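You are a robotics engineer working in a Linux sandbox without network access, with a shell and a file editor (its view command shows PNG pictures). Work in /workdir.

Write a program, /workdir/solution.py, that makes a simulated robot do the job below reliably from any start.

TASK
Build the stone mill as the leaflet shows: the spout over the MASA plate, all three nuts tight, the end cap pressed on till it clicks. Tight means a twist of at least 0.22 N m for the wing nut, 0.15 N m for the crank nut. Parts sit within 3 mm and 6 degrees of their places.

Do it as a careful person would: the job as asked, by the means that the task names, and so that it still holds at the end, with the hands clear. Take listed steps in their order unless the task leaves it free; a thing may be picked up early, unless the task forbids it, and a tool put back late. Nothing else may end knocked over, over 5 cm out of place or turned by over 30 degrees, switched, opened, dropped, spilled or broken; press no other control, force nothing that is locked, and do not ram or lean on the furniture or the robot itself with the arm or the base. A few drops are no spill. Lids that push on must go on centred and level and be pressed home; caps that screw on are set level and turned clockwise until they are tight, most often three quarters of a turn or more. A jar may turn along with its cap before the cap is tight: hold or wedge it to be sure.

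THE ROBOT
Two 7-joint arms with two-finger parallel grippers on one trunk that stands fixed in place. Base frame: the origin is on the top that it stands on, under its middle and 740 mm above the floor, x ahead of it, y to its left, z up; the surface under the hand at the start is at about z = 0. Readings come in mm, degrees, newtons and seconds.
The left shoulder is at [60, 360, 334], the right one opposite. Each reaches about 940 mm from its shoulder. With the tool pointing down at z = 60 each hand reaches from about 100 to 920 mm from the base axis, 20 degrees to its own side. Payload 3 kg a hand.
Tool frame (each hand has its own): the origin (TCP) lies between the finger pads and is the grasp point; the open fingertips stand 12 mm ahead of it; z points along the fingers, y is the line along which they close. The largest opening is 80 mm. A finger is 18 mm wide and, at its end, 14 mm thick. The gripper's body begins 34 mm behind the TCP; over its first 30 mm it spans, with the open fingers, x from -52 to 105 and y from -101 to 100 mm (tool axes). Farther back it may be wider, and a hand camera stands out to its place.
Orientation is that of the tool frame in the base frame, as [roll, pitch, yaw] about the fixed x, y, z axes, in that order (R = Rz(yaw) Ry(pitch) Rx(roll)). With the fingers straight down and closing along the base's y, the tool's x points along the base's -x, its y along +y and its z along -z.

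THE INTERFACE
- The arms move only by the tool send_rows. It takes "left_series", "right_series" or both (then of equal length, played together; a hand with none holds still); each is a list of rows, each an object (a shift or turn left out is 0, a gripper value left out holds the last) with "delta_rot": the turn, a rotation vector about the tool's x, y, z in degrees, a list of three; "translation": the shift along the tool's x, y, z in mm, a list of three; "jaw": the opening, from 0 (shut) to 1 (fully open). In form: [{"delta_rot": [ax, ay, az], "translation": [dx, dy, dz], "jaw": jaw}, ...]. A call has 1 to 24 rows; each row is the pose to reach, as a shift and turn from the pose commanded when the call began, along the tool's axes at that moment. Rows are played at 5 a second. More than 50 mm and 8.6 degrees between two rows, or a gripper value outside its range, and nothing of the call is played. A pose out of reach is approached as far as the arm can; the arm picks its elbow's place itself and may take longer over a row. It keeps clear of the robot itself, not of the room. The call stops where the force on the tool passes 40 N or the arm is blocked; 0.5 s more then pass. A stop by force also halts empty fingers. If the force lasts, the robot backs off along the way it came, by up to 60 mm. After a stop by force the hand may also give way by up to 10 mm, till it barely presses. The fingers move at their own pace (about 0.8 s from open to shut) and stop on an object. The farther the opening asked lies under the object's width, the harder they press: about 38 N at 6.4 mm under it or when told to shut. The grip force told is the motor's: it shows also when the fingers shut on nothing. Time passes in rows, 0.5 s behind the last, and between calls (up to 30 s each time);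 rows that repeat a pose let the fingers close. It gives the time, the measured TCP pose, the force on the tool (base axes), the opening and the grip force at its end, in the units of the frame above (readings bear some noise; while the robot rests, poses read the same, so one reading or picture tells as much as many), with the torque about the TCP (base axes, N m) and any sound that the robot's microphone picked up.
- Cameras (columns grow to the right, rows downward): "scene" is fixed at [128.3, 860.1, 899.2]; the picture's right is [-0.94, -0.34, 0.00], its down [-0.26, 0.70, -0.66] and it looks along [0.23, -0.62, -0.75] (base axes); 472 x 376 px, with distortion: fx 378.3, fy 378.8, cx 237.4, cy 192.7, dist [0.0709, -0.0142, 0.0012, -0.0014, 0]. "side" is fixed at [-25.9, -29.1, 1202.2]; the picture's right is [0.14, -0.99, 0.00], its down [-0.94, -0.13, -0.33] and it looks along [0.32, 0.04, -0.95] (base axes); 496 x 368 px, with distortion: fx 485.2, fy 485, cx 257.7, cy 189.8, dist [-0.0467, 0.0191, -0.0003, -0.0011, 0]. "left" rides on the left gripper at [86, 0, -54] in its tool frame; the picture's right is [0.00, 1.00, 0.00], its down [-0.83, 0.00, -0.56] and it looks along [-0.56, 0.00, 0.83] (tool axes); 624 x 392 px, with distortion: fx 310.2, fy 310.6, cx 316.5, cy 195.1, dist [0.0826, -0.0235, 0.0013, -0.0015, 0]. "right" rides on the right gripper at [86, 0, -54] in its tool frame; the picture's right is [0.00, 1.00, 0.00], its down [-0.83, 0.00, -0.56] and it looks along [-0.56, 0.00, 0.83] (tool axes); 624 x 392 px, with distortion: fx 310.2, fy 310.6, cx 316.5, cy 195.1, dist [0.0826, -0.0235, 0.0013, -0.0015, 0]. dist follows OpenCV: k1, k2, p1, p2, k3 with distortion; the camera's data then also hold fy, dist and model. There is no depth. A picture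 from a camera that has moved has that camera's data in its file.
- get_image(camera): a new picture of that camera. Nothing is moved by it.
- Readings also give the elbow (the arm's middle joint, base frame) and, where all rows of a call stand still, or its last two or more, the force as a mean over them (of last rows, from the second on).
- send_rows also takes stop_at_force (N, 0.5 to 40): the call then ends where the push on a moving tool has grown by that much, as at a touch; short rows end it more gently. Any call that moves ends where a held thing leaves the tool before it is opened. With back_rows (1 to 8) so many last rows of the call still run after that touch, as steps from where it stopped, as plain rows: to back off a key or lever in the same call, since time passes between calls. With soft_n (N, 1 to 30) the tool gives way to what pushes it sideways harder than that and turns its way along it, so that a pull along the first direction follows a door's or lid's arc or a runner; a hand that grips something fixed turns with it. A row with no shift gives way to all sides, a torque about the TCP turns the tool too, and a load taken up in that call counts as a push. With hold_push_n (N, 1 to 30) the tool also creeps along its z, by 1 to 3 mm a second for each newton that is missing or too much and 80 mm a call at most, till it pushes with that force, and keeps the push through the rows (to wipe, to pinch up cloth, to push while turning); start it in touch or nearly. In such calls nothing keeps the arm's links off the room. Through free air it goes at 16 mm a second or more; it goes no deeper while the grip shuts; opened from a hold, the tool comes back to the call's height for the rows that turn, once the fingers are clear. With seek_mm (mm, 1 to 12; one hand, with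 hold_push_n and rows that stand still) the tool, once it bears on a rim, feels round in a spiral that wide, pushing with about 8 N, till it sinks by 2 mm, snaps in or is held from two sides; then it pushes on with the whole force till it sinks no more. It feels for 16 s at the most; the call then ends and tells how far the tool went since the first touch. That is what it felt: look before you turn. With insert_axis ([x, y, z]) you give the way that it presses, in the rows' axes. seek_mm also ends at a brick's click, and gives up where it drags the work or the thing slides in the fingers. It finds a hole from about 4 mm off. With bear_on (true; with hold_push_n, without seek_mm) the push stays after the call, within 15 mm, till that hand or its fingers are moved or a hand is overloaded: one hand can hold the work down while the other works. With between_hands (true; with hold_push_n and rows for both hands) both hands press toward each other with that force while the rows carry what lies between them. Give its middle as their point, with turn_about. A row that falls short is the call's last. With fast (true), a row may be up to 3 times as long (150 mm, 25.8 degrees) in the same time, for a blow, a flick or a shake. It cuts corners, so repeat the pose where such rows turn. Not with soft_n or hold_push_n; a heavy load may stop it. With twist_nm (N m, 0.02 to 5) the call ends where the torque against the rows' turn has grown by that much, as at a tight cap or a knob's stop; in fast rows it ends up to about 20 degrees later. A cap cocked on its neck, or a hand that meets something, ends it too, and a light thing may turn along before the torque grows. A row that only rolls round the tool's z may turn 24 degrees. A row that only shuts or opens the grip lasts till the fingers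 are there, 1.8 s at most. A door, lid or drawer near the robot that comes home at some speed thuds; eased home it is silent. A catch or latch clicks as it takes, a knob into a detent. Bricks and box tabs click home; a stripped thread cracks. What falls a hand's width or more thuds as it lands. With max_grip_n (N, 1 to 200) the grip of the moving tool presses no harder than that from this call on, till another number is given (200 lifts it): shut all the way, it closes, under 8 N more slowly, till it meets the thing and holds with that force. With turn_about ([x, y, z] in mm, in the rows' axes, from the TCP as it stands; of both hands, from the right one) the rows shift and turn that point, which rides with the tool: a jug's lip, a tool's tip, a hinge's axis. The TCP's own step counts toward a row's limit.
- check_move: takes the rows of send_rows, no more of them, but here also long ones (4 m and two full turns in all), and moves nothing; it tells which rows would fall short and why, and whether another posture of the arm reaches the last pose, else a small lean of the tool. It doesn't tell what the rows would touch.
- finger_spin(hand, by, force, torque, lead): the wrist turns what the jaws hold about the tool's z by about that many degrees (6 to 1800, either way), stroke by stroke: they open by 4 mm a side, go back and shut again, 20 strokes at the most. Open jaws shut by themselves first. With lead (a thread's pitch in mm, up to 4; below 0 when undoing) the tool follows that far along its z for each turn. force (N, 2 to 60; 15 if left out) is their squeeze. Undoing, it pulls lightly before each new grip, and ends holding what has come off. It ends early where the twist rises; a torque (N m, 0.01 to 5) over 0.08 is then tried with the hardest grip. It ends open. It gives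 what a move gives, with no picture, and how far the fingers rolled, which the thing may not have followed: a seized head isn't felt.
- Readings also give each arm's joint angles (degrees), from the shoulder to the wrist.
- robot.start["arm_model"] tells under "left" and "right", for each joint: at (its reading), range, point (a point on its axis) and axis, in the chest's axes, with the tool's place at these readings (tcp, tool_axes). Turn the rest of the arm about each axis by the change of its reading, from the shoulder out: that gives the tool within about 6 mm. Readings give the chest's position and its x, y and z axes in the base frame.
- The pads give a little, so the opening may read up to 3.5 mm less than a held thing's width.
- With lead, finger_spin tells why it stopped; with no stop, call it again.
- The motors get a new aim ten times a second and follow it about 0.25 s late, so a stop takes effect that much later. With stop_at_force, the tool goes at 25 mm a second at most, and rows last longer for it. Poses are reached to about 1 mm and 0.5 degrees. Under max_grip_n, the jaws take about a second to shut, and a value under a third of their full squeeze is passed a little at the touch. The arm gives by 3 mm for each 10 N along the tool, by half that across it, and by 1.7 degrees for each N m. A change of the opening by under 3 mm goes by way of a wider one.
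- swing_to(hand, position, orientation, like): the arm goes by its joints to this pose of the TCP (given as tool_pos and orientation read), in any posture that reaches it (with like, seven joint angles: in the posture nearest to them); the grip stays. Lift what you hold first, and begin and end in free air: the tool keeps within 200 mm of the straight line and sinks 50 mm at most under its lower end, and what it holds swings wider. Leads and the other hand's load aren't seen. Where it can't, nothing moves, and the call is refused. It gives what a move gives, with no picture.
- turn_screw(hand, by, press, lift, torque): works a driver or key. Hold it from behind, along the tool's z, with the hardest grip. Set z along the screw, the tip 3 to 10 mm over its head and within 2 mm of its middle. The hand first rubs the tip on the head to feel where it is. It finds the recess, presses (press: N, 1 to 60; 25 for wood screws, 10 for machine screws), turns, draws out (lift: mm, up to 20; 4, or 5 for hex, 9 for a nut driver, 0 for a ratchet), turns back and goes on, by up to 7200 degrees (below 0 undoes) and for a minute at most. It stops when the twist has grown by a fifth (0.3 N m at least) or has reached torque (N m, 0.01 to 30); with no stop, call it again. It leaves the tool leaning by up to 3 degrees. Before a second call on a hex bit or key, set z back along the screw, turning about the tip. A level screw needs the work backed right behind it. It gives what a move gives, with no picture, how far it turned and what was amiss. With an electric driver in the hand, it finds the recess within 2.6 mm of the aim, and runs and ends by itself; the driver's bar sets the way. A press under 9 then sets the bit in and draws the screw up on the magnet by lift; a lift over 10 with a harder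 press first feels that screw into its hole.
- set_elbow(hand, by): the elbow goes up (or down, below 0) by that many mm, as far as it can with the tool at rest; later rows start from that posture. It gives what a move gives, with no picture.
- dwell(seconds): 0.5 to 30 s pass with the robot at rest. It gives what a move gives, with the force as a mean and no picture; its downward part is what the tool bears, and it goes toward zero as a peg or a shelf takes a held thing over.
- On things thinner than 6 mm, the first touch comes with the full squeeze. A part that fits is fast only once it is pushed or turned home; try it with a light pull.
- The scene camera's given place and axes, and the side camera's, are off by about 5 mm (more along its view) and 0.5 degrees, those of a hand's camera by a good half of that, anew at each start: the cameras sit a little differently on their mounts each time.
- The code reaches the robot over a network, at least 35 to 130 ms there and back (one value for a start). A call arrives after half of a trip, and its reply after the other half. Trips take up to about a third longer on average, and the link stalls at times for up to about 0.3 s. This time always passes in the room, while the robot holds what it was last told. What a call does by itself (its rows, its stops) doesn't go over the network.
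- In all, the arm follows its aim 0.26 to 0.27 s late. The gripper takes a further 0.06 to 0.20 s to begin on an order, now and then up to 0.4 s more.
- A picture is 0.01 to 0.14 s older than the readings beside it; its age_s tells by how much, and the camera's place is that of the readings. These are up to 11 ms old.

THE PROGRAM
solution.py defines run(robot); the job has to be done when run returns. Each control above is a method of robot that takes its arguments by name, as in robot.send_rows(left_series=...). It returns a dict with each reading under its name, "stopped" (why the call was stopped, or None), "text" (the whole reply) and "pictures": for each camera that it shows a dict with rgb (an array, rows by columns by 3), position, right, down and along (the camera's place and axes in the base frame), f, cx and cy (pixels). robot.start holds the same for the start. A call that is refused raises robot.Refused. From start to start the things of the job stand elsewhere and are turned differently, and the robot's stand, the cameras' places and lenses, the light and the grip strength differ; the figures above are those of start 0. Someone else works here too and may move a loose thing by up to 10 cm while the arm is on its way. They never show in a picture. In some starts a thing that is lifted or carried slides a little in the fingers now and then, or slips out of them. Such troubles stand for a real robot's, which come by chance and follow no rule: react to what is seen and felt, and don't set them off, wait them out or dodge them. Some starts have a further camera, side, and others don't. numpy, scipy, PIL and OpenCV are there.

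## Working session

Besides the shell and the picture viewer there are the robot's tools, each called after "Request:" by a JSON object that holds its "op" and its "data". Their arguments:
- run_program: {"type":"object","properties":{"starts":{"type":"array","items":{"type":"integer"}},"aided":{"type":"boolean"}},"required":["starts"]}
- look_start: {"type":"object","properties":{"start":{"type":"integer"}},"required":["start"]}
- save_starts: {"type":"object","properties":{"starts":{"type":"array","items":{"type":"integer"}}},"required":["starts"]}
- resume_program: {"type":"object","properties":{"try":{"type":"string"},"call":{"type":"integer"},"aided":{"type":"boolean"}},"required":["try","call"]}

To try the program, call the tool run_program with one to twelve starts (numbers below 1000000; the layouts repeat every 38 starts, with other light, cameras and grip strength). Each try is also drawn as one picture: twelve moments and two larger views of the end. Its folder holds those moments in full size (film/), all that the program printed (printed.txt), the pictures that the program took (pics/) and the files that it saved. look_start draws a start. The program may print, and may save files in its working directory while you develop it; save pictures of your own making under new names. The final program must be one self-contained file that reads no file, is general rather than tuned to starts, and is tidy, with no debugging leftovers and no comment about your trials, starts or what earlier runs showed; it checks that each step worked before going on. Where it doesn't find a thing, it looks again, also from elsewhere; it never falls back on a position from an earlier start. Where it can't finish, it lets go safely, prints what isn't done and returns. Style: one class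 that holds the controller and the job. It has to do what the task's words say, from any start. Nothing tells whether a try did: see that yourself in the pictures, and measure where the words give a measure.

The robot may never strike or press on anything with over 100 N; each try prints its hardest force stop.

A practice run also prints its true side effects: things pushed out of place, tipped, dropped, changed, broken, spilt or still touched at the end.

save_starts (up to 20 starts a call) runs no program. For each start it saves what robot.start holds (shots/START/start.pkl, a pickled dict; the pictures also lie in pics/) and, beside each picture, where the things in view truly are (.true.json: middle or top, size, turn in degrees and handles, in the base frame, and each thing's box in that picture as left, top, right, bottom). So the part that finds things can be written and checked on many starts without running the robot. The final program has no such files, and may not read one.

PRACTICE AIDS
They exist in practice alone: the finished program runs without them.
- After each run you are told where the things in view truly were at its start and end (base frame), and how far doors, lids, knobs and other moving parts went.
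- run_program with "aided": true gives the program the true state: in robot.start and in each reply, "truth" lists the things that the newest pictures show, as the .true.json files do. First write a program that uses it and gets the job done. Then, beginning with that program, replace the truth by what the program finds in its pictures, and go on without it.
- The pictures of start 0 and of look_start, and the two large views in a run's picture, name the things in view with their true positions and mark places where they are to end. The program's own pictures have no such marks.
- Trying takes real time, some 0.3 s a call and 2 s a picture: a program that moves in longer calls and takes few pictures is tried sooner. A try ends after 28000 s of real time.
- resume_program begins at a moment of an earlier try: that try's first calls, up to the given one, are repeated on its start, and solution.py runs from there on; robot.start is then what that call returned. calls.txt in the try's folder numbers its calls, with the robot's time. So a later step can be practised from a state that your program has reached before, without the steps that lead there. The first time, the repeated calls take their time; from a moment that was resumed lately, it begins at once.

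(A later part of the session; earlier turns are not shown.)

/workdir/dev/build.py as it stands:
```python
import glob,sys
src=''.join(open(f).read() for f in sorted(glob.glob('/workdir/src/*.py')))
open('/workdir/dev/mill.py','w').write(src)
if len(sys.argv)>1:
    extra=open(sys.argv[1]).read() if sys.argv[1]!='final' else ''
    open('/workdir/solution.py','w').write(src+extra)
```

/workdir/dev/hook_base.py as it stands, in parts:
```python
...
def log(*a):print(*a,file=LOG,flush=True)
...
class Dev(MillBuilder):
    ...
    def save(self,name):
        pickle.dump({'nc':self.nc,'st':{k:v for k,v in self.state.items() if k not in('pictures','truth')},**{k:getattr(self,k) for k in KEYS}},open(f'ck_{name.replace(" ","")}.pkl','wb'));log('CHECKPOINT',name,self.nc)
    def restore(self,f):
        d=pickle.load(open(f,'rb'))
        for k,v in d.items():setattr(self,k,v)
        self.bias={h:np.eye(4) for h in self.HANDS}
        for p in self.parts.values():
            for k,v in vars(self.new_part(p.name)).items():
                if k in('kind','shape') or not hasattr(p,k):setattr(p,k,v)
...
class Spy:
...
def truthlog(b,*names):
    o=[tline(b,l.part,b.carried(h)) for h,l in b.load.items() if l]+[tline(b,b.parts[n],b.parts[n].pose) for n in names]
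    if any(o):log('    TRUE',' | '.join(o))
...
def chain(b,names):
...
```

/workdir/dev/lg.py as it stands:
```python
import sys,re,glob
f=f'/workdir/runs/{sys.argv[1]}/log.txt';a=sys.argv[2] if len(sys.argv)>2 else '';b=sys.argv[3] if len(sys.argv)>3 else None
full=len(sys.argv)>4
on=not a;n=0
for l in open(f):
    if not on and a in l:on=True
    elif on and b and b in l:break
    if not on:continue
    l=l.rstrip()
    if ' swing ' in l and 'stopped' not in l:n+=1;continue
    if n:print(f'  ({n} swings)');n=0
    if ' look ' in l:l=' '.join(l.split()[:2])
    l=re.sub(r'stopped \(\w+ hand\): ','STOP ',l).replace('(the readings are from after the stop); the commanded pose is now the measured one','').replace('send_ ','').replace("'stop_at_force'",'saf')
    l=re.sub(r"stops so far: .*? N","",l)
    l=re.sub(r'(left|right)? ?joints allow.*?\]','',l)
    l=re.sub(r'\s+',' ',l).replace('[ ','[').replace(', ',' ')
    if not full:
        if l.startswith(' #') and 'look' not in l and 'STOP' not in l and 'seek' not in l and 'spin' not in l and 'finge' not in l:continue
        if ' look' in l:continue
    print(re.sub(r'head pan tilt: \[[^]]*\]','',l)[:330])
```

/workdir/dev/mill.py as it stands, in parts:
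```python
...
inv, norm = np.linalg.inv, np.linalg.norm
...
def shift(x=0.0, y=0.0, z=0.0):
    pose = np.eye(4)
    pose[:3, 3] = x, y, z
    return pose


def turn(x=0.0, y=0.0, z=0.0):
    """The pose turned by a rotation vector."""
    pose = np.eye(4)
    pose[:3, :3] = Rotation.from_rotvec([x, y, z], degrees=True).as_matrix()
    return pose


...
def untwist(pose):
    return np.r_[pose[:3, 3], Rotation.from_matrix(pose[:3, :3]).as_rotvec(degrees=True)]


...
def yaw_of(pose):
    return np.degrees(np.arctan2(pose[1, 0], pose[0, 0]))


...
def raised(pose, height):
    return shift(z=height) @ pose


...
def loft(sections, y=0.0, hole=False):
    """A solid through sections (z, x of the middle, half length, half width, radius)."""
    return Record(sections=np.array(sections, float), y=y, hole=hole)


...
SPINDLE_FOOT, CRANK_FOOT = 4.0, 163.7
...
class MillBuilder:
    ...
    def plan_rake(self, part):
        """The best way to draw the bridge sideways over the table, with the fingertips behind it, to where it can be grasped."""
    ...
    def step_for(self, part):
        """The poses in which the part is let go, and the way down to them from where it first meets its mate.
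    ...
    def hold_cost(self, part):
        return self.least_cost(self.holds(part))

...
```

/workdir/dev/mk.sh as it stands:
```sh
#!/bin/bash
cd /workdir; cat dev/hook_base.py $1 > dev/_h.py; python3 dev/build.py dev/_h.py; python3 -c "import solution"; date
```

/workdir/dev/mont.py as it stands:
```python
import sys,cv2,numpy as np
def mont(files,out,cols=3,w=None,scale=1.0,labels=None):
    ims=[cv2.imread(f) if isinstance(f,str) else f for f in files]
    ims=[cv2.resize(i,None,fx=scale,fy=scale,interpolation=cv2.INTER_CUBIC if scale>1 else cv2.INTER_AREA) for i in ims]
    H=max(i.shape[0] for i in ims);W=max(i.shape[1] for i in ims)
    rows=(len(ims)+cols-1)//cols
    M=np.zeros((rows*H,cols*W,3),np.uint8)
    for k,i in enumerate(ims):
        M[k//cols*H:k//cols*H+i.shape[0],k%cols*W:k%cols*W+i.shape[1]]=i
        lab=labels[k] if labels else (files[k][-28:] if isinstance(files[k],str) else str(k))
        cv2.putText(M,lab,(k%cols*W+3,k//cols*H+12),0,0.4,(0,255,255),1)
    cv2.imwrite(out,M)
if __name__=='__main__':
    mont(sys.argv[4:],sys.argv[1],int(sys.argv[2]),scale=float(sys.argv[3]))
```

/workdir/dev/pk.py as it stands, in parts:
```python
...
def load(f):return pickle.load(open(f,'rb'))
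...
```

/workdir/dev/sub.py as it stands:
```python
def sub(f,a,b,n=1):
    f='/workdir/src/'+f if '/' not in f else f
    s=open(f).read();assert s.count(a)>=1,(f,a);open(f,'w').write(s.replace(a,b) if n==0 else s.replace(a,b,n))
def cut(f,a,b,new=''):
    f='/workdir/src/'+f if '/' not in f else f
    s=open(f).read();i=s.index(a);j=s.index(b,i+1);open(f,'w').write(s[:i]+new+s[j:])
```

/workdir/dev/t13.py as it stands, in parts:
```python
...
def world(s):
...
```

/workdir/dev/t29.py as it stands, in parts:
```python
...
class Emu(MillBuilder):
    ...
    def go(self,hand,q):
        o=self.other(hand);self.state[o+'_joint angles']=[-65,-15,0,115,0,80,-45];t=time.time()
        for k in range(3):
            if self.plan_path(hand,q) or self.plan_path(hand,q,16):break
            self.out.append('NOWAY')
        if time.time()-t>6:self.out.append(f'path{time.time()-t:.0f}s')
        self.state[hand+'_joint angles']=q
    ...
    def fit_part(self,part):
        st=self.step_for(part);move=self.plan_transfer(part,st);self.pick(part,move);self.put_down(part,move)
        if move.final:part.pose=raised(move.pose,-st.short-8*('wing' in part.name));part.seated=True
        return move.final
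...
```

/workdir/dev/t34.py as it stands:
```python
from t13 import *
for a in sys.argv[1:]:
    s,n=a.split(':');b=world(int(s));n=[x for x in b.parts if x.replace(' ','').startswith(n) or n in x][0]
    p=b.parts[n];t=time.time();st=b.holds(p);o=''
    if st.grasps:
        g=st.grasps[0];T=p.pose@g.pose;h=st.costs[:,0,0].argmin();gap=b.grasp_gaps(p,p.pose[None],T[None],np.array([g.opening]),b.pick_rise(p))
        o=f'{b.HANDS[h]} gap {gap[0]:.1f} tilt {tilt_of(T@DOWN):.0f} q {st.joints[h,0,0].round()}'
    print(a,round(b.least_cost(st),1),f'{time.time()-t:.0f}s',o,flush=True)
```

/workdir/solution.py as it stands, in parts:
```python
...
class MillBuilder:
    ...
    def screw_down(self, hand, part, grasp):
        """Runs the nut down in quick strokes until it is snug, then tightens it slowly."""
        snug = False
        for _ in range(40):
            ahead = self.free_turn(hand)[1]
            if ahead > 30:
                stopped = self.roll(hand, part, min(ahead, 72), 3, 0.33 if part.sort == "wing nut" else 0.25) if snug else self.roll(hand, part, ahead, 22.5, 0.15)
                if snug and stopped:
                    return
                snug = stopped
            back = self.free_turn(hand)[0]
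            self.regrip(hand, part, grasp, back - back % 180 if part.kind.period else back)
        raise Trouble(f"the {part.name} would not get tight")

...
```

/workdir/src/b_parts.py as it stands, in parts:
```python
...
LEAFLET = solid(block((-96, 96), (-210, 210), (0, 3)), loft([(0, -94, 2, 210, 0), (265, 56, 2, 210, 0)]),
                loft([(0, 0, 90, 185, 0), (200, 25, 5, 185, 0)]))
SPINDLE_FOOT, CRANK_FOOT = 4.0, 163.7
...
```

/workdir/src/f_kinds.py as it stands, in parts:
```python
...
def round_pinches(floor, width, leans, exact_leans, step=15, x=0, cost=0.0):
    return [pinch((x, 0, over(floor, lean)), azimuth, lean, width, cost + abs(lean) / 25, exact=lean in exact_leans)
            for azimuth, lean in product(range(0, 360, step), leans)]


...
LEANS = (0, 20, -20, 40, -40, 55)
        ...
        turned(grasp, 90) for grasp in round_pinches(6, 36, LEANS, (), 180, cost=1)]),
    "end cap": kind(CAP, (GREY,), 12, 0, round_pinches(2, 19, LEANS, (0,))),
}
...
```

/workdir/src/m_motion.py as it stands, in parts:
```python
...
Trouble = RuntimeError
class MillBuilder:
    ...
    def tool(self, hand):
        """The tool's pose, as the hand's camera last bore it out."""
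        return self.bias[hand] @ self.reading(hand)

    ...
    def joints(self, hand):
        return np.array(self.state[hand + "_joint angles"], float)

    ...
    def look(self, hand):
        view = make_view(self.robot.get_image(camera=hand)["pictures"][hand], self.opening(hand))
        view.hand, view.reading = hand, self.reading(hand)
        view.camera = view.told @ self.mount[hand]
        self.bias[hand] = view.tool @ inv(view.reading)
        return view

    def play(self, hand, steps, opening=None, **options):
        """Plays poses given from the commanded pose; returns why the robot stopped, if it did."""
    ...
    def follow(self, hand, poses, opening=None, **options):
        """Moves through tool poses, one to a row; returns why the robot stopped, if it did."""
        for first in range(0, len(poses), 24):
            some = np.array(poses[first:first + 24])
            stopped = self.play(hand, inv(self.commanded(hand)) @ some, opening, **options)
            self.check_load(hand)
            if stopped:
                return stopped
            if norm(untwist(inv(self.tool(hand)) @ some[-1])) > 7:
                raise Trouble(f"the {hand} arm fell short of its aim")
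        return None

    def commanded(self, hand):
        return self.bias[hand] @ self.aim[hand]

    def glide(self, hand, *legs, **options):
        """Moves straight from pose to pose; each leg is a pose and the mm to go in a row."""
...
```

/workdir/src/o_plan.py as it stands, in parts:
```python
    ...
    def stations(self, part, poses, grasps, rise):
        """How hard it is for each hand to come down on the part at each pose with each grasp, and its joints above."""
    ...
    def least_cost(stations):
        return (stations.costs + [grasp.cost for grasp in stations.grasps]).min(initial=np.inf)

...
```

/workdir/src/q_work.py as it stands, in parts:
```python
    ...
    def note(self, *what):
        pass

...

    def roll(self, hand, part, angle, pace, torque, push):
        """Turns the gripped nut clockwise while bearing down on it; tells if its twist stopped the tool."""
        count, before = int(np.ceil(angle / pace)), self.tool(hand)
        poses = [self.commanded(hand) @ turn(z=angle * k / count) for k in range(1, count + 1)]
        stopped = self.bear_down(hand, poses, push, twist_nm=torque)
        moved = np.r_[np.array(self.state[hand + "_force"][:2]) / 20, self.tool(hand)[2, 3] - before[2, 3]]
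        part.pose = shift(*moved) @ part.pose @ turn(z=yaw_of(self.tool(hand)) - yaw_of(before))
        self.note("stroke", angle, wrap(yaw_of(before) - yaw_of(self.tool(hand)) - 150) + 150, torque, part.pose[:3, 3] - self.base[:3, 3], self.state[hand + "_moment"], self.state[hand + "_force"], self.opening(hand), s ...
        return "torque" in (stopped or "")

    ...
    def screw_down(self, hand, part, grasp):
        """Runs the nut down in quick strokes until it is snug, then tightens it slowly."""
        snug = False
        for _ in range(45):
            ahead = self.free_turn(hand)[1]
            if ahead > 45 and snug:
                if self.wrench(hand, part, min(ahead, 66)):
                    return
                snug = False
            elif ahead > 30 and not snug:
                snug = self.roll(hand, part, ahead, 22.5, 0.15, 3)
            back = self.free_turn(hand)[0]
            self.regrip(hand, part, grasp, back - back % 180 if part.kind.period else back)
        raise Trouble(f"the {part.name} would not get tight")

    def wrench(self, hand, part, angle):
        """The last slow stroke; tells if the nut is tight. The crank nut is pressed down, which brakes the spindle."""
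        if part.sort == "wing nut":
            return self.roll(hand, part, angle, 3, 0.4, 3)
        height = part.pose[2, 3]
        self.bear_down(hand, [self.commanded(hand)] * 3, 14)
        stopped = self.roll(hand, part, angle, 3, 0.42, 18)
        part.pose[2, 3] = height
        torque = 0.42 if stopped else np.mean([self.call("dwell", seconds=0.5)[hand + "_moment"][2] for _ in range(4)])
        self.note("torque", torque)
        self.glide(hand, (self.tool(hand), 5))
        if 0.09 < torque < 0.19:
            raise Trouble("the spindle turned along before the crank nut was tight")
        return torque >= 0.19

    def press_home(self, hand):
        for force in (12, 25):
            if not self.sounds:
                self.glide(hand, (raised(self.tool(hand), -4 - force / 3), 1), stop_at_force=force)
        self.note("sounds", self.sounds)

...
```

```bash
cd /workdir/dev; cat dv.py | head -50; ls ../shots/31/pics; python3 - <<'E'
import json
T=json.load(open('/workdir/shots/31/pics/000_scene.true.json'))
T=T if isinstance(T,list) else T.get('things',T)
for t in T:
    if t['name'] in('stone mill leaflet','end cap'):print(t)
from PIL import Image
im=Image.open('/workdir/shots/31/pics/000_scene.png');print(im.size);im.resize((im.width*2,im.height*2),Image.LANCZOS).save('/workdir/v/a.png')
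E
```

```text
import sys;sys.path.insert(0,'/workdir/dev')
from mill import *
import mill,pickle,glob,time
from mont import mont
np.set_printoptions(precision=2,suppress=True,linewidth=170)
CAL={'left':[0.2,-0.55,-3.93,0.07,-0.1,-0.07],'right':[1.32,3.48,-2.28,0,-0.02,0.01]}
def oldview(n,run='004_start0'):
    p,_,l=pickle.load(open(f'/workdir/runs/{run}/{n}.pkl','rb'))
    h=min(('left','right'),key=lambda h:abs(norm(np.array(l[h+'_tool_pos'])-p['position'])-102))
    v=make_view(p,l[h+'_opening']);v.camera=v.told@twist(CAL[h]);v.name=n;v.hand=h;return v
def overlay(v,items,size=420,others=None,pad=14,flip=True,label=None,box=None):
    pts=[];ws=[]
    for shape,pose in items:
        rel=inv(v.camera)@pose
        P,t,w=seen_edges(v,shape,rel,finger_bodies(v.tool,v.opening)+[o for o in items if o[1] is not pose]+(others or []))
        pts.append(project(v,apply(rel,P)));ws.append(w)
    allp=np.vstack(pts);ws=np.concatenate(ws)
    ref=pts[0] if len(pts[0]) else np.array([[0,0],[623,391]])
    if box is not None:ref=np.array(box)
    lo=ref.min(0)-pad;hi=ref.max(0)+pad;c=(lo+hi)/2;k=size/(hi-lo).max()
    s=-k if flip else k
    M=np.array([[s,0,size/2-s*c[0]],[0,s,size/2-s*c[1]]])
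    im=cv2.warpAffine(np.ascontiguousarray(v.rgb[:,:,::-1]),M,(size,size),flags=cv2.INTER_CUBIC)
    for p,w in zip(allp@M[:,:2].T+M[:,2],ws):
        cv2.circle(im,(int(p[0]*16),int(p[1]*16)),12,(0,255,0) if w>.55 else (255,255,0),-1,cv2.LINE_AA,4)
    if label:cv2.putText(im,label,(3,size-6),0,.42,(255,255,255),1)
    return im
def fitpose(vs,shape,pose,spread=(5,5,.3,.05,.05,8),reaches=(6,4,2.5,1.5)):
    for _ in range(2):
        S=[(v,*seen_edges(v,shape,inv(v.camera)@pose,finger_bodies(v.tool,v.opening))) for v in vs]
        P=lambda x:shift(*pose[:3,3]+x[:3])@turn(*x[3:6])@shift(*-pose[:3,3])@pose
        x,sup=fit_edges(S,lambda x:[inv(v.camera)@P(x) for v in vs],spread,reaches)
        pose=P(x);reaches=reaches[-2:]
    return pose,sup
def loadv(f,cal=None):
    d=pickle.load(open(f,'rb'));d['rgb']=cv2.imdecode(d['rgb'],1)
    v=Record(**d);v.tints=None;v.tones=cv2.GaussianBlur(v.rgb.astype(np.float32)@OPPONENT.T,(0,0),0.6);v.name=f.split('/')[-1][:-4]
    if cal:v.camera=v.told@twist(cal[v.hand])
    return v
def runv(run,tag='',cal=None):return [loadv(f,cal) for f in sorted(glob.glob(f'/workdir/runs/{run}*/v[0-9]*_{tag}*.pkl'))]
def side(v,c,ra,rb,k=8,g=5,a=None):
    e=v.camera[:3,3]-c;e[2]=0;e=unit(e)
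    a=np.array([-e[1],e[0],0]) if a is None else np.array(a,float)
    return grid(v,c,a,(0,0,1),ra,rb,k,g)
def grid(v,o,a,b,ra,rb,k=6,g=10):
    a=np.array(a,float);b=np.array(b,float)
    i,j=np.meshgrid(ra[0]+np.arange(int((ra[1]-ra[0])*k))/k,rb[1]-np.arange(int((rb[1]-rb[0])*k))/k)
    uv=pixels_of(v,np.array(o,float)+i[...,None]*a+j[...,None]*b).astype(np.float32)
    im=cv2.remap(np.ascontiguousarray(v.rgb[:,:,::-1]),uv[...,0],uv[...,1],cv2.INTER_CUBIC);o2=im.copy()
    for x in range(int(np.ceil(ra[0]/g))*g,ra[1],g):
000_left.json
000_left.png
000_left.true.json
000_right.json
000_right.png
000_right.true.json
000_scene.json
000_scene.png
000_scene.true.json
000_side.json
000_side.png
000_side.true.json
{'name': 'end cap', 'centre': [691.0, 640.0, 8.0], 'size': [19.0, 19.0, 16.0], 'yaw': -162.0, 'tilt': 0, 'foot_top_z': [0.0, 16.0], 'box': [122, 210, 130, 218]}
{'name': 'stone mill leaflet', 'centre': [641.0, 396.0, 133.0], 'size': [420.0, 193.0, 265.0], 'yaw': -90.0, 'tilt': 0, 'foot_top_z': [0.0, 265.0], 'box': [118, 84, 262, 231]}
(472, 376)
```

View /workdir/v/a.png

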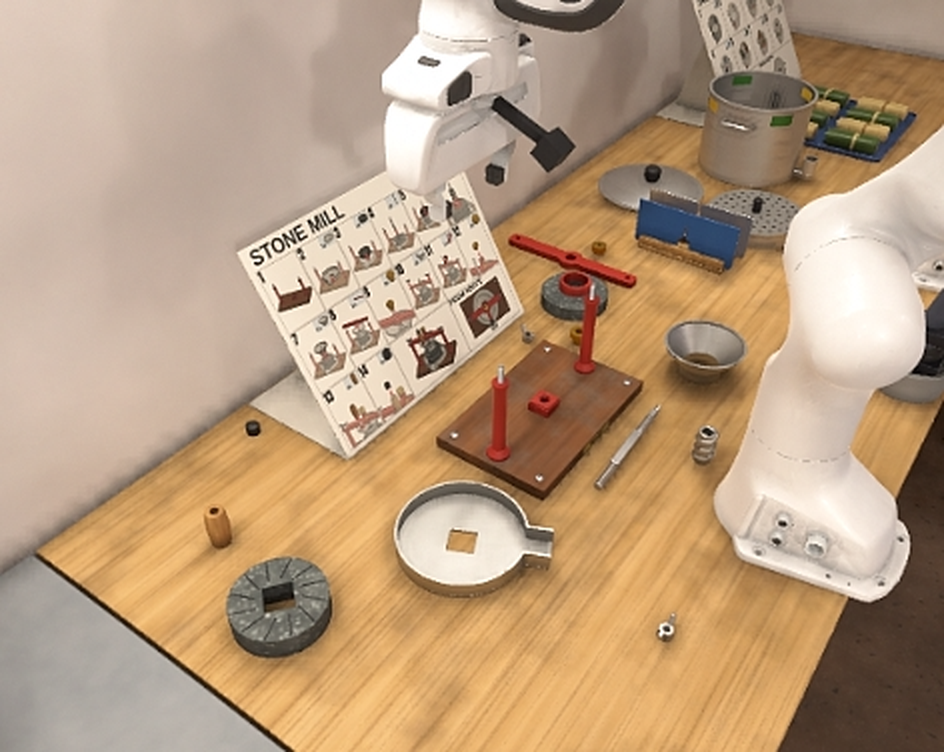

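```bash
cd /workdir && python3 - <<'E'
import sys;sys.path.insert(0,'dev')
from sub import *
sub('b_parts.py','loft([(0, 0, 90, 185, 0), (200, 25, 5, 185, 0)])','loft([(0, 0, 90, 140, 0), (200, 25, 5, 140, 0)])')
E
python3 dev/build.py; cd dev; export OMP_NUM_THREADS=1 OPENBLAS_NUM_THREADS=1;  python3 t34.py 26:worm 31:cap & python3 t37.py 31:cap; wait
```

```text
26:worm 5.6 7s left gap 6.0 tilt 54 q [ 59.  44. -31. 103. -48.  46. -55.]
31:cap 7.8 6s left gap 2.5 tilt 3 q [-73.  74.  68.  85. -70.  73.  26.]Traceback (most recent call last):
  File "/workdir/dev/t37.py", line 7, in <module>
    G=[b.varied(p,up[k]) for k in rng.integers(len(up),size=15000)]
       ~~~~~~~~^^^^^^^^^
TypeError: MillBuilder.varied() missing 1 required positional argument: 'change'
```

```bash
cd /workdir/dev; python3 - <<'E'
s=open('t29.py').read()
s=s.replace("""        st=self.step_for(part);move=self.plan_transfer""","""        if part.sort=='bridge' and self.hold_cost(part)>12:
            m=self.plan_rake(part);self.out.append(f'RAKE{m.cost:.0f}');self.state[m.hand+'_opening']=61;self.go(m.hand,m.pick_joints);part.pose=m.pose;return False
        st=self.step_for(part);move=self.plan_transfer""")
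s=s.replace("if time.time()-t>6:","if time.time()-t>12:")
open('t29.py','w').write(s)
E
cat > h12.py <<'E'
def run(robot):
    b=Dev(Spy(robot));b.restore('/workdir/runs/020_start1/ck_crank.pkl')
    c=b.parts['crank'];log(untwist(inv(b.base)@c.pose))
    c.pose=shift(*b.base[:2,3],163.7)@turn(z=yaw_of(c.pose))@turn(y=-4)
    chain(b,['crank nut','grip','end cap'])
    print('t',b.state['t'])
E
./mk.sh dev/h12.py; export OMP_NUM_THREADS=1 OPENBLAS_NUM_THREADS=1; mkdir -p /tmp/emu; cp mill.py dv.py t13.py t29.py mont.py map.py /tmp/emu/; cd /tmp/emu; sed -i "s#/workdir/dev#/tmp/emu#" dv.py; (nohup python3 t29.py $(seq 0 2 37) > /tmp/emu/a.txt 2>&1 &); (nohup python3 t29.py $(seq 1 2 37) > /tmp/emu/b.txt 2>&1 &); sleep 20; cat /tmp/emu/?.txt
```

```text
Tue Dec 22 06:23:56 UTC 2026
```

Request:
{"op": "resume_program", "data": {"try": "020_start1", "call": 497, "aided": true}}

```text
start 1: the program ran to its end; ended at 1325 s after 140 calls; force stops 0; side effects: sm nut is still touched; picture: runs/024_start1/film.png
truly, at the start (base frame, mm): masa trough middle [271.0, 383.0, 12.0], turned 66.0 degrees; bed stone middle [554.0, 335.0, 15.0], turned 154.0 degrees; mill spindle middle [210.0, 45.0, 6.0], turned 95.0 degrees; runner stone middle [450.0, -271.0, 22.0], turned -108.0 degrees; feed worm middle [400.0, 226.0, 25.0], turned -128.0 degrees; corn hopper middle [293.0, -200.0, 27.0], turned 174.0 degrees; mill bridge middle [568.0, -404.0, 6.0], turned 85.0 degrees; bearing bush middle [119.0, -163.0, 11.0], turned -79.0 degrees; mill crank middle [197.0, -157.0, 37.0], turned -87.0 degrees; crank grip middle [423.0, 402.0, 28.0], turned -129.0 degrees; wing nut middle [137.0, 46.0, 11.0], turned 134.0 degrees; wing nut middle [279.0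, 220.0, 11.0], turned -118.0 degrees; crank nut middle [123.0, -8.0, 8.0], turned -14.0 degrees; end cap middle [189.0, 197.0, 8.0], turned -177.0 degrees; stone mill leaflet middle [589.0, 26.0, 133.0], turned -90.0 degrees
truly, at the end (base frame, mm): masa trough middle [321.0, 31.0, 30.0], turned -91.0 degrees; bed stone middle [335.0, 30.0, 37.0], turned 87.0 degrees; mill spindle middle [335.0, 31.0, 99.0], turned 3.0 degrees; runner stone middle [335.0, 30.0, 74.0], turned 99.0 degrees; feed worm middle [335.0, 31.0, 91.0], turned 7.0 degrees; corn hopper middle [334.0, 31.0, 107.0], turned 22.0 degrees; mill bridge middle [335.0, 30.0, 146.0], turned 90.0 degrees; bearing bush middle [336.0, 30.0, 151.0], turned -51.0 degrees; mill crank middle [336.0, 68.0, 200.0], turned 89.0 degrees; crank grip middle [423.0, 402.0, 28.0], turned -129.0 degrees; wing nut middle [335.0, 142.0, 163.0], turned 150.0 degrees; wing nut middle [335.0, -82.0, 163.0], turned 1.0 degrees; crank nut middle [336.0, 31.0, 190.0], turned -125.0 degrees; end cap middle [189.0, 197.0, 8.0], turned -177.0 degrees; stone mill leaflet middle [589.0, 26.0, 133.0], turned -90.0 degrees
1167s the spindle turned along before the crank nut was tight
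1171s the left arm fell short of its aim
1223s the spindle turned along before the crank nut was tight
1226s the right arm fell short of its aim
1274s the spindle turned along before the crank nut was tight
1278s the right arm fell short of its aim
1325s the spindle turned along before the crank nut was tight
FAILED crank nut the spindle turned along before the crank nut was tight
t 1325.4
```

```bash
cd /workdir; python3 dev/lg.py 024_start1 "PART crank nut" | grep -v "drift\|swings" | cut -c1-200 | grep -n "" | sed -n '30,75p'; grep -B9 -A8 -m1 "torque 0" runs/024_start1/log.txt | cut -c1-260; cat /tmp/emu/?.txt
```

```text
30: stroke 112.0 112.1 0.15 [0.35 0.43 181.64] [0.1 0.12 -0.01] [-0.8 1.2 3.4] 25.4 None
31: stroke 112.0 112.2 0.15 [0.29 0.47 181.24] [0.07 0.04 -0.01] [-1.1 0.8 4.0] 24.8 None
32: stroke 112.0 112.3 0.15 [0.29 0.51 180.84] [0.12 0.11 -0.01] [-0.1 0.8 2.5] 25.3 None
33: stroke 112.0 82.8 0.15 [0.25 0.48 180.34] [0.0 0.02 0.03] [-0.8 -0.7 0.8] 25.0 stopped in row 5 (left hand): the torque grew by t
34: stroke 66 65.2 0.42 [0.11 0.52 177.34] [0.01 0.22 0.2] [-2.7 0.8 17.9] 25.1 None
35: torque 0.12
36:CHECKPOINT trouble1 566
37: TROUBLE the spindle turned along before the crank nut was tight
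38:CHECKPOINT trouble2 568
39: TROUBLE the left arm fell short of its aim
40: crank [-0.0 0.03 163.69 0.16 0.5 33.1] 99.56 33.06 0.45 [0.07 0.05 0.13 0.43 0.45 0.43 0.11 0.1 0.1 0.12 0.13 0.25 0.14 0.05 0.13 0.06 0.09 0.05 0.02 0.02 0.04 0.02 0.07 0.07 0.01 0.03 0.04 0.02 0.05
41: TRUE crank: true-bel[1.1 -1. 0. ] @[-30. -21.4 201. ] yaw-147/33.1 tilt1/0.5 z[163.0 238.0] | crank nut: true-bel[0.9 -0.9 1.7] @[1. -0.4 190. ] yaw1/-23.7 tilt1/0.2 z[182.0 199.0]
42: confirm [1.82 -0.48 0.0 0.0 0.0 -0.01] 0.0
43: confirm [1.56 -0.49 0.75 0.0 0.0 0.0] 0.32
44: stroke 84.0 3.9 0.15 [1.33 -0.55 180.78] [0.08 0.06 -0.01] [-0.4 0.0 -0.8] 25.1 stopped in row 2 (right hand): the torque grew by
45: stroke 66 65.6 0.42 [1.35 -0.72 175.58] [0.02 0.02 0.19] [0.4 -3.4 18.3] 25.4 None
46: torque 0.1
47:CHECKPOINT trouble3 591
48: TROUBLE the spindle turned along before the crank nut was tight
49:CHECKPOINT trouble4 593
50: TROUBLE the right arm fell short of its aim
51: crank [0.01 0.07 163.68 -0.07 -0.82 -2.57] 33.06 -2.61 0.51 [0.51 0.51 0.11 0.04 0.06 0.05 0.1 0.09 0.1 0.12 0.14 0.17 0.18 0.11 0.12 0.12 0.07 0.08 0.09 0.06 0.06 0.06 0.1 0.11 0.05 0.04 0.1 0.11 0.
52: TRUE crank: true-bel[1. 0.8 0.9] @[-37. 2.6 201. ] yaw178/-2.6 tilt0/0.8 z[163.0 238.0] | crank nut: true-bel[-1.3 2.3 1.2] @[0. 1.6 190. ] yaw-36/-93.2 tilt0/0.2 z[182.0 198.0]
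53: confirm [-0.77 -0.75 0.0 -0.0 0.0 -0.03] 0.0
54: confirm [-0.72 -0.73 0.58 -0.0 0.0 -0.01] 0.0
55: stroke 97.5 37.2 0.15 [1.33 -0.72 180.28] [-0.01 0.09 -0.02] [-0.3 0.1 0.4] 24.9 stopped in row 3 (right hand): the torque grew by
56: stroke 66 65.3 0.42 [1.23 -0.76 168.48] [0.01 0.04 0.15] [-2.1 -0.8 17.3] 24.8 None
57: torque 0.12
58:CHECKPOINT trouble5 614
59: TROUBLE the spindle turned along before the crank nut was tight
60:CHECKPOINT trouble6 616
61: TROUBLE the right arm fell short of its aim
62: crank [0.05 0.01 163.68 -0.17 0.44 -45.43] -2.61 -45.47 0.53 [0.2 0.1 0.18 0.11 0.11 0.11 0.16 0.15 0.18 0.18 0.22 0.24 0.21 0.2 0.21 0.19 0.13 0.17 0.14 0.14 0.16 0.15 0.16 0.12 0.12 0.12 0.15 0.15 
63: TRUE crank: true-bel[1. 0.9 0.1] @[-25. 27.6 201. ] yaw135/-45.5 tilt1/0.5 z[163.0 238.0] | crank nut: true-bel[0.8 2.3 1.7] @[2. 1.6 190. ] yaw-78/164.3 tilt1/0.2 z[182.0 199.0]
64: confirm [1.11 -0.93 0.0 0.0 0.0 0.04] 0.0
65: confirm [0.88 -0.92 1.04 0.0 0.0 0.0] 0.3
66: stroke 76.0 5.5 0.15 [0.58 0.3 181.13] [-0.07 0.0 -0.01] [-1.1 -1.3 0.3] 24.9 stopped in row 2 (right hand): the torque grew by
67: stroke 66 65.9 0.42 [0.45 -0.08 178.23] [-0.14 0.09 0.24] [-2.5 -7.7 19.0] 24.9 None
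68: torque 0.11
69:CHECKPOINT trouble7 637
70: TROUBLE the spindle turned along before the crank nut was tight
71:FAILED crank nut RuntimeError('the spindle turned along before the crank nut was tight')
    stroke 112.0 82.8 0.15 [0.25, 0.48, 180.34] [0.0, 0.02, 0.03] [-0.8, -0.7, 0.8] 25.0 stopped in row 5 (left hand): the torque grew by t
  #559 1154.3 send_ l n7 [ 0.4 -0.5 -0.3][ -0.1  -0.2 -84. ]  -> [335.2, 29.2, 196.6] [180.0, 0.1, 148.7] F[-0.4, -0.1, 0.5] M[0.04, -0.08, -0.01] o25.1 g24.1  stops so far: 5, the hardest at 40 N
  #560 1155.6 send_ l n3 [0. 0. 0.][-0. -0. -0.] {'hold_push_n': 14, 'insert_axis': [-0.00044437485350717296, 0.00028409871483246323, 0.9999998609094455]} -> [335.7, 28.5, 196.1] [180.0, 0.3, 148.8] F[-1.4, 3.1, 12.6] M[0.06, -0.02, 0.02] o25.0 g24.1  stops so
  #561 1162.2 send_ l n22 [0. 0. 0.][-0. -0. 66.] {'hold_push_n': 18, 'insert_axis': [-0.0004443748535071729, 0.0002840987148324632, 0.9999998609094454], 'twist_nm': 0.42} -> [336.6, 28.5, 193.1] [-179.7, 0.0, 83.6] F[-2.7, 0.8, 17.9] M[0.01, 0.22, 0.2] o25.1 
    stroke 66 65.2 0.42 [0.11, 0.52, 177.34] [0.01, 0.22, 0.2] [-2.7, 0.8, 17.9] 25.1 None
  #562 1163.3 dwell r {'seconds': 0.5} -> [262.2, -792.6, 467.8] [-179.9, -0.1, 116.5] F[0.2, -0.3, 0.4] M[0.0, -0.02, 0.0] o52.4 g0.0  stops so far: 5, the hardest at 40 N
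  #563 1164.4 dwell r {'seconds': 0.5} -> [262.2, -792.6, 467.8] [-179.9, -0.1, 116.5] F[-0.9, -0.3, -1.0] M[0.0, -0.01, 0.05] o52.4 g0.0  stops so far: 5, the hardest at 40 N
  #564 1165.5 dwell r {'seconds': 0.5} -> [262.2, -792.6, 467.8] [-179.9, -0.1, 116.5] F[0.3, -0.1, -0.4] M[0.01, 0.01, -0.01] o52.4 g0.0  stops so far: 5, the hardest at 40 N
  #565 1166.5 dwell r {'seconds': 0.5} -> [262.2, -792.6, 467.8] [-179.9, -0.1, 116.5] F[-0.6, -0.7, 0.6] M[-0.01, -0.01, 0.01] o52.4 g0.1  stops so far: 5, the hardest at 40 N
    torque 0.12
  #566 1167.3 send_ l n1 [-0.5  1.4 -0. ][ 0.2 -0.1 -0.4]  -> [336.9, 28.3, 193.1] [-179.6, 0.2, 83.4] F[-4.6, 1.1, 17.2] M[0.11, 0.24, 0.06] o25.1 g24.4  stops so far: 5, the hardest at 40 N
CHECKPOINT trouble1 566
    TROUBLE the spindle turned along before the crank nut was tight
  #567 1168.8 send_ l n1 [0. 0. 0.][0. 0. 0.]  -> [336.8, 28.7, 193.0] [-179.5, 0.2, 83.5] F[-0.1, -0.5, -0.4] M[0.04, 0.03, -0.02] o55.2 g0.0  stops so far: 5, the hardest at 40 N
  #568 1170.8 send_ l n7 [  0.    0.4 -31. ][ 0.2 -0.1 -0.1] {'stop_at_force': 20} -> [336.9, 28.2, 216.1] [-179.5, 0.2, 83.5] F[-0.8, -0.6, -0.2] M[0.01, -0.04, 0.06] o55.2 g0.0  stops so far: 5, the hardest at 40 N
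CHECKPOINT trouble2 568
    TROUBLE the left arm fell short of its aim
  #569 1171.9 send_ l n2 [-0.  -0.1 -8. ][ 0. -0.  0.] {'stop_at_force': 20} -> [336.4, 27.6, 224.5] [-179.5, 0.2, 83.5] F[-0.5, -0.4, 0.0] M[-0.04, -0.02, 0.0] o55.2 g0.0  stops so far: 5, the hardest at 40 N
0 [385  80] 194s spindle>l30(6) | feedwor>r-3(6) bush>r-20(4) secondw>l6(5) NOWAY path29s
2 [335  30] 136s spindle>r15(6) | bush>r40(5) NOWAY path38s firstwi>r-20(5) secondw>l20(7)
4 [385  80] 99s | bush>r40(5) crank>l-20(6) endcap>l49(10)
6 [335  30] 112s spindle>l30(5) | feedwor>r56(6) bushr-0(6) path14s
Traceback (most recent call last):
  File "/tmp/emu/t29.py", line 38, in <module>
    b=emu(s);t0=time.time();b.make_room();b.out.append('|')
                            ~~~~~~~~~~~^^
  File "/tmp/emu/mill.py", line 2158, in make_room
    ends = self.seat_stations(part, step)
  File "/tmp/emu/mill.py", line 1639, in seat_stations
    raise Trouble(f"no hand can reach the seat of the {part.name}")
RuntimeError: no hand can reach the seat of the end cap
1 [335  30] 110s spindle>l30(5) | troughr20(6) firstwi>r-0(4) secondw>r20(7)
3 [385 380] 162s spindle>l15(11) path16s | feedwor>r-20(6) bushl-0(6) secondw>l14(9) cranknu>r-20(7) FAIL[end cap @[247.0, 281.0] no hand can reach ]
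5 [335  30] 258s spindle>r15(7) | NOWAY NOWAY NOWAY path92s bushr-0(7) NOWAY NOWAY NOWAY path70s secondw>l20(5) crank>l20(6)
7 [385  80] 214s spindle>l30(4) | troughl20(6) bridgel-15(8) bush>l-20(5) firstwi>r-26(5)
9 [335 -70] 200s spindle>l15(5) | secondw>l1(5) crank>r40(5) NOWAY path57s cranknu>l-20(8) path13s
```

```bash
pkill -f t29.py; cd /workdir/dev; export OMP_NUM_THREADS=1 OPENBLAS_NUM_THREADS=1; cat > t39.py <<'E'
from t13 import *
done=set()
for s in map(int,sys.argv[1:]):
    b=world(s);k=tuple(b.base[:2,3])
    if k in done:continue
    done.add(k)
    for p in list(b.parts.values())[:12]:
        st=b.step_for(p);p.pose=raised(st.poses[0],-st.short-7*('nut' in p.name));p.seated=True
    out={}
    for yaw in range(0,360,30):
        b.parts['crank'].pose=raised(b.base,CRANK_FOOT)@turn(z=yaw)
        for n in('grip','end cap'):b.parts[n].seated=False;b.parts[n].pose=None
        for n in('grip','end cap'):
            p=b.parts[n];st=b.step_for(p)
            for leans in([(0,),(0,20,-20)] if n=='end cap' else [(0,20,-20)]):
                G=round_pinches(2 if n=='end cap' else 28,19 if n=='end cap' else 26,leans,leans,30)
                out.setdefault((n,len(leans)),[]).append(b.least_cost(b.stations(p,st.poses[:1],G,st.rise)))
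            p.pose=st.poses[0];p.seated=True
    print(s,k);[print('   ',n,np.round(v,1)) for n,v in out.items()]
E
python3 - <<'E'
import pickle
w=pickle.load(open('/workdir/dev/worlds.pkl','rb'))
from collections import defaultdict
d=defaultdict(list)
for s in range(38):d[tuple(w[s]['base'][:2,3].astype(int).tolist())].append(s)
print(sorted(d.items()))
E
```

```text
[((335, -70), [9, 35]), ((335, -20), [22]), ((335, 30), [1, 2, 5, 6, 25]), ((385, -120), [10, 37]), ((385, -20), [12, 14, 18, 21, 24, 29]), ((385, 30), [16]), ((385, 80), [0, 4, 7, 11, 15, 17, 30, 32, 33, 34]), ((385, 130), [20]), ((385, 180), [23, 28]), ((385, 380), [3, 8, 19, 26, 27, 31, 36]), ((385, 480), [13])]
```

```bash
cd /workdir/dev; export OMP_NUM_THREADS=1 OPENBLAS_NUM_THREADS=1; python3 t39.py 9 1 23 & python3 t39.py 3 13 10 > /tmp/o.txt; wait; cat /tmp/o.txt
```

```text
9 (np.float64(335.0), np.float64(-70.0))
    ('grip', 3) [0.4 0.6 0.9 1.  0.9 0.4 0.3 0.4 0.4 0.4 0.4 0.4]
    ('end cap', 1) [0.1 0.4 0.7 0.8 0.5 0.2 0.1 0.1 0.1 0.1 0.2 0.1]
    ('end cap', 3) [0.1 0.4 0.7 0.8 0.5 0.2 0.1 0.1 0.1 0.1 0.2 0.1]
1 (np.float64(335.0), np.float64(30.0))
    ('grip', 3) [0.4 0.5 0.4 0.4 0.4 0.4 0.3 0.4 0.5 0.6 0.5 0.4]
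    ('end cap', 1) [0.2 0.2 0.1 0.1 0.1 0.1 0.1 0.1 0.2 0.4 0.3 0.1]
    ('end cap', 3) [0.2 0.2 0.1 0.1 0.1 0.1 0.1 0.1 0.2 0.4 0.3 0.1]
23 (np.float64(385.0), np.float64(180.0))
    ('grip', 3) [1.4 1.  0.7 0.5 0.4 0.4 0.4 0.5 0.9 1.  1.3 1.7]
    ('end cap', 1) [1.1 0.7 0.4 0.2 0.1 0.1 0.1 0.2 0.6 1.8 1.8 1.5]
    ('end cap', 3) [1.1 0.7 0.4 0.2 0.1 0.1 0.1 0.2 0.6 1.  1.2 1.4]
3 (np.float64(385.0), np.float64(380.0))
    ('grip', 3) [3.6 3.1 1.8 1.  1.  0.8 0.6 0.7 0.9 1.  1.6 2.8]
    ('end cap', 1) [inf 4.1 2.6 2.4 0.9 0.4 0.2 0.3 0.7 1.9 3.9 9.5]
    ('end cap', 3) [2.9 2.5 1.6 1.  0.9 0.4 0.2 0.3 0.7 1.  1.4 2.3]
13 (np.float64(385.0), np.float64(480.0))
    ('grip', 3) [2.3 2.6 1.8 1.  1.  0.6 0.4 0.4 0.5 0.9 1.  1.4]
    ('end cap', 1) [5.3 5.5 4.3 2.5 0.9 0.2 0.1 0.1 0.2 0.6 1.8 3.7]
    ('end cap', 3) [1.9 2.1 1.5 1.  0.9 0.2 0.1 0.1 0.2 0.6 1.  1.2]
10 (np.float64(385.0), np.float64(-120.0))
    ('grip', 3) [0.8 1.1 1.  1.  0.6 0.4 0.4 0.4 0.3 0.4 0.4 0.4]
    ('end cap', 1) [0.5 0.9 1.2 1.  0.2 0.1 0.1 0.1 0.1 0.1 0.1 0.1]
    ('end cap', 3) [0.5 0.9 1.  1.  0.2 0.1 0.1 0.1 0.1 0.1 0.1 0.1]
```

```bash
cd /workdir && python3 - <<'E'
import sys;sys.path.insert(0,'dev')
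from sub import *
o='o_plan.py';f='f_kinds.py';q='q_work.py';m='m_motion.py'
sub(f,'round_pinches(2, 19, LEANS, (0,))','round_pinches(2, 19, LEANS, (0, 20, -20))')
cut(q,'    def wrench','    def press_home','''    def wrench(self, hand, part, angle, brake=20):
        """The last slow stroke; tells if the nut is tight. The crank nut is pushed aside, which wedges the spindle in its bush."""
        if part.sort == "wing nut":
            return self.roll(hand, part, angle, 3, 0.4)
        middle, aside, push = self.commanded(hand), 0.0, 0.0
        while push < brake - 3 and aside < 12:
            aside += min((brake - push) / 6, 2.5)
            self.glide(hand, (middle @ shift(y=aside), 3))
            push = norm(self.state[hand + "_force"][:2])
        stopped = self.follow(hand, [middle @ turn(z=k) @ shift(y=aside) for k in np.arange(3, angle + 1, 3)], twist_nm=0.4)
        torque = 0.4 if "torque" in (stopped or "") else self.state[hand + "_moment"][2]
        self.note("torque", aside, push, torque, self.state[hand + "_moment"], self.state[hand + "_force"], stopped)
        self.glide(hand, (middle @ turn(z=yaw_of(middle) - yaw_of(self.tool(hand))), 3))
        return torque >= 0.23

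''')
sub(q,'def roll(self, hand, part, angle, pace, torque, push):','def roll(self, hand, part, angle, pace, torque):')
sub(q,'poses, push, twist_nm=torque','poses, 3, twist_nm=torque')
sub(q,'22.5, 0.15, 3)','22.5, 0.15)')
sub(m,'''            if norm(untwist(inv(self.tool(hand)) @ some[-1])) > 7:
                raise Trouble(f"the {hand} arm fell short of its aim")
        return None
''','''            if norm(untwist(inv(self.tool(hand)) @ some[-1])) > 9:
                raise Trouble(f"the {hand} arm fell short of its aim")
        return None
''')
E
cat > dev/h12.py <<'E'
def _w(self,hand,part,angle):
    if part.sort=='wing nut':return MillBuilder.wrench(self,hand,part,angle)
    def tl():self.look(hand);truthlog(self,'crank','crank nut')
    tl()
    for br in(0,12,20,20,28):
        if self.joints(hand)[6]>75:
            self.play(hand,[np.eye(4)],40);self.play(hand,[turn(z=-20*k) for k in range(1,4)]+[turn(z=-60)],[40,40,40,0]);log('BACK')
        log('EXP',br);MillBuilder.wrench(self,hand,part,39,br);tl()
    return True
Dev.wrench=_w
def run(robot):
    b=Dev(Spy(robot));b.restore('/workdir/runs/020_start1/ck_crank.pkl')
    c=b.parts['crank'];log(untwist(inv(b.base)@c.pose))
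    c.pose=shift(*b.base[:2,3],163.7)@turn(z=yaw_of(c.pose))@turn(y=-4)
    chain(b,['crank nut','grip','end cap'])
    print('t',b.state['t'])
E
dev/mk.sh dev/h12.py
```

```text
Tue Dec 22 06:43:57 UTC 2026
```

Request:
{"op": "resume_program", "data": {"try": "020_start1", "call": 497, "aided": true}}

```text
start 1: the program ran to its end; ended at 1506 s after 228 calls; force stops 1, the hardest at 46 N; side effects: none; picture: runs/025_start1/film.png
truly, at the start (base frame, mm): masa trough middle [271.0, 383.0, 12.0], turned 66.0 degrees; bed stone middle [554.0, 335.0, 15.0], turned 154.0 degrees; mill spindle middle [210.0, 45.0, 6.0], turned 95.0 degrees; runner stone middle [450.0, -271.0, 22.0], turned -108.0 degrees; feed worm middle [400.0, 226.0, 25.0], turned -128.0 degrees; corn hopper middle [293.0, -200.0, 27.0], turned 174.0 degrees; mill bridge middle [568.0, -404.0, 6.0], turned 85.0 degrees; bearing bush middle [119.0, -163.0, 11.0], turned -79.0 degrees; mill crank middle [197.0, -157.0, 37.0], turned -87.0 degrees; crank grip middle [423.0, 402.0, 28.0], turned -129.0 degrees; wing nut middle [137.0, 46.0, 11.0], turned 134.0 degrees; wing nut middle [279.0, 220.0, 11.0], turned -118.0 degrees; crank nut middle [123.0, -8.0, 8.0], turned -14.0 degrees; end cap middle [189.0, 197.0, 8.0], turned -177.0 degrees; stone mill leaflet middle [589.0, 26.0, 133.0], turned -90.0 degrees
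truly, at the end (base frame, mm): masa trough middle [321.0, 31.0, 30.0], turned -91.0 degrees; bed stone middle [335.0, 31.0, 37.0], turned 89.0 degrees; mill spindle middle [334.0, 31.0, 99.0], turned 85.0 degrees; runner stone middle [335.0, 30.0, 74.0], turned 179.0 degrees; feed worm middle [334.0, 31.0, 91.0], turned 85.0 degrees; corn hopper middle [335.0, 30.0, 107.0], turned 99.0 degrees; mill bridge middle [335.0, 31.0, 146.0], turned 90.0 degrees; bearing bush middle [334.0, 31.0, 151.0], turned -23.0 degrees; mill crank middle [296.0, 34.0, 200.0], turned 175.0 degrees; crank grip middle [258.0, 38.0, 199.0], turned 159.0 degrees; wing nut middle [335.0, 142.0, 163.0], turned 150.0 degrees; wing nut middle [335.0, -82.0, 163.0], turned 1.0 degrees; crank nut middle [333.0, 31.0, 190.0], turned -43.0 degrees; end cap middle [258.0, 38.0, 236.0], turned -21.0 degrees; stone mill leaflet middle [589.0, 26.0, 133.0], turned -90.0 degrees
truly, parts that move: pink mailer right lid wing turns from 90 (shut) to 0 (open) degrees: 0 at the start, 0 to 0 on the way, 0 at the end
1138s the crank nut would not get tight
1400s there is no free way for the right arm
t 1506.1
```

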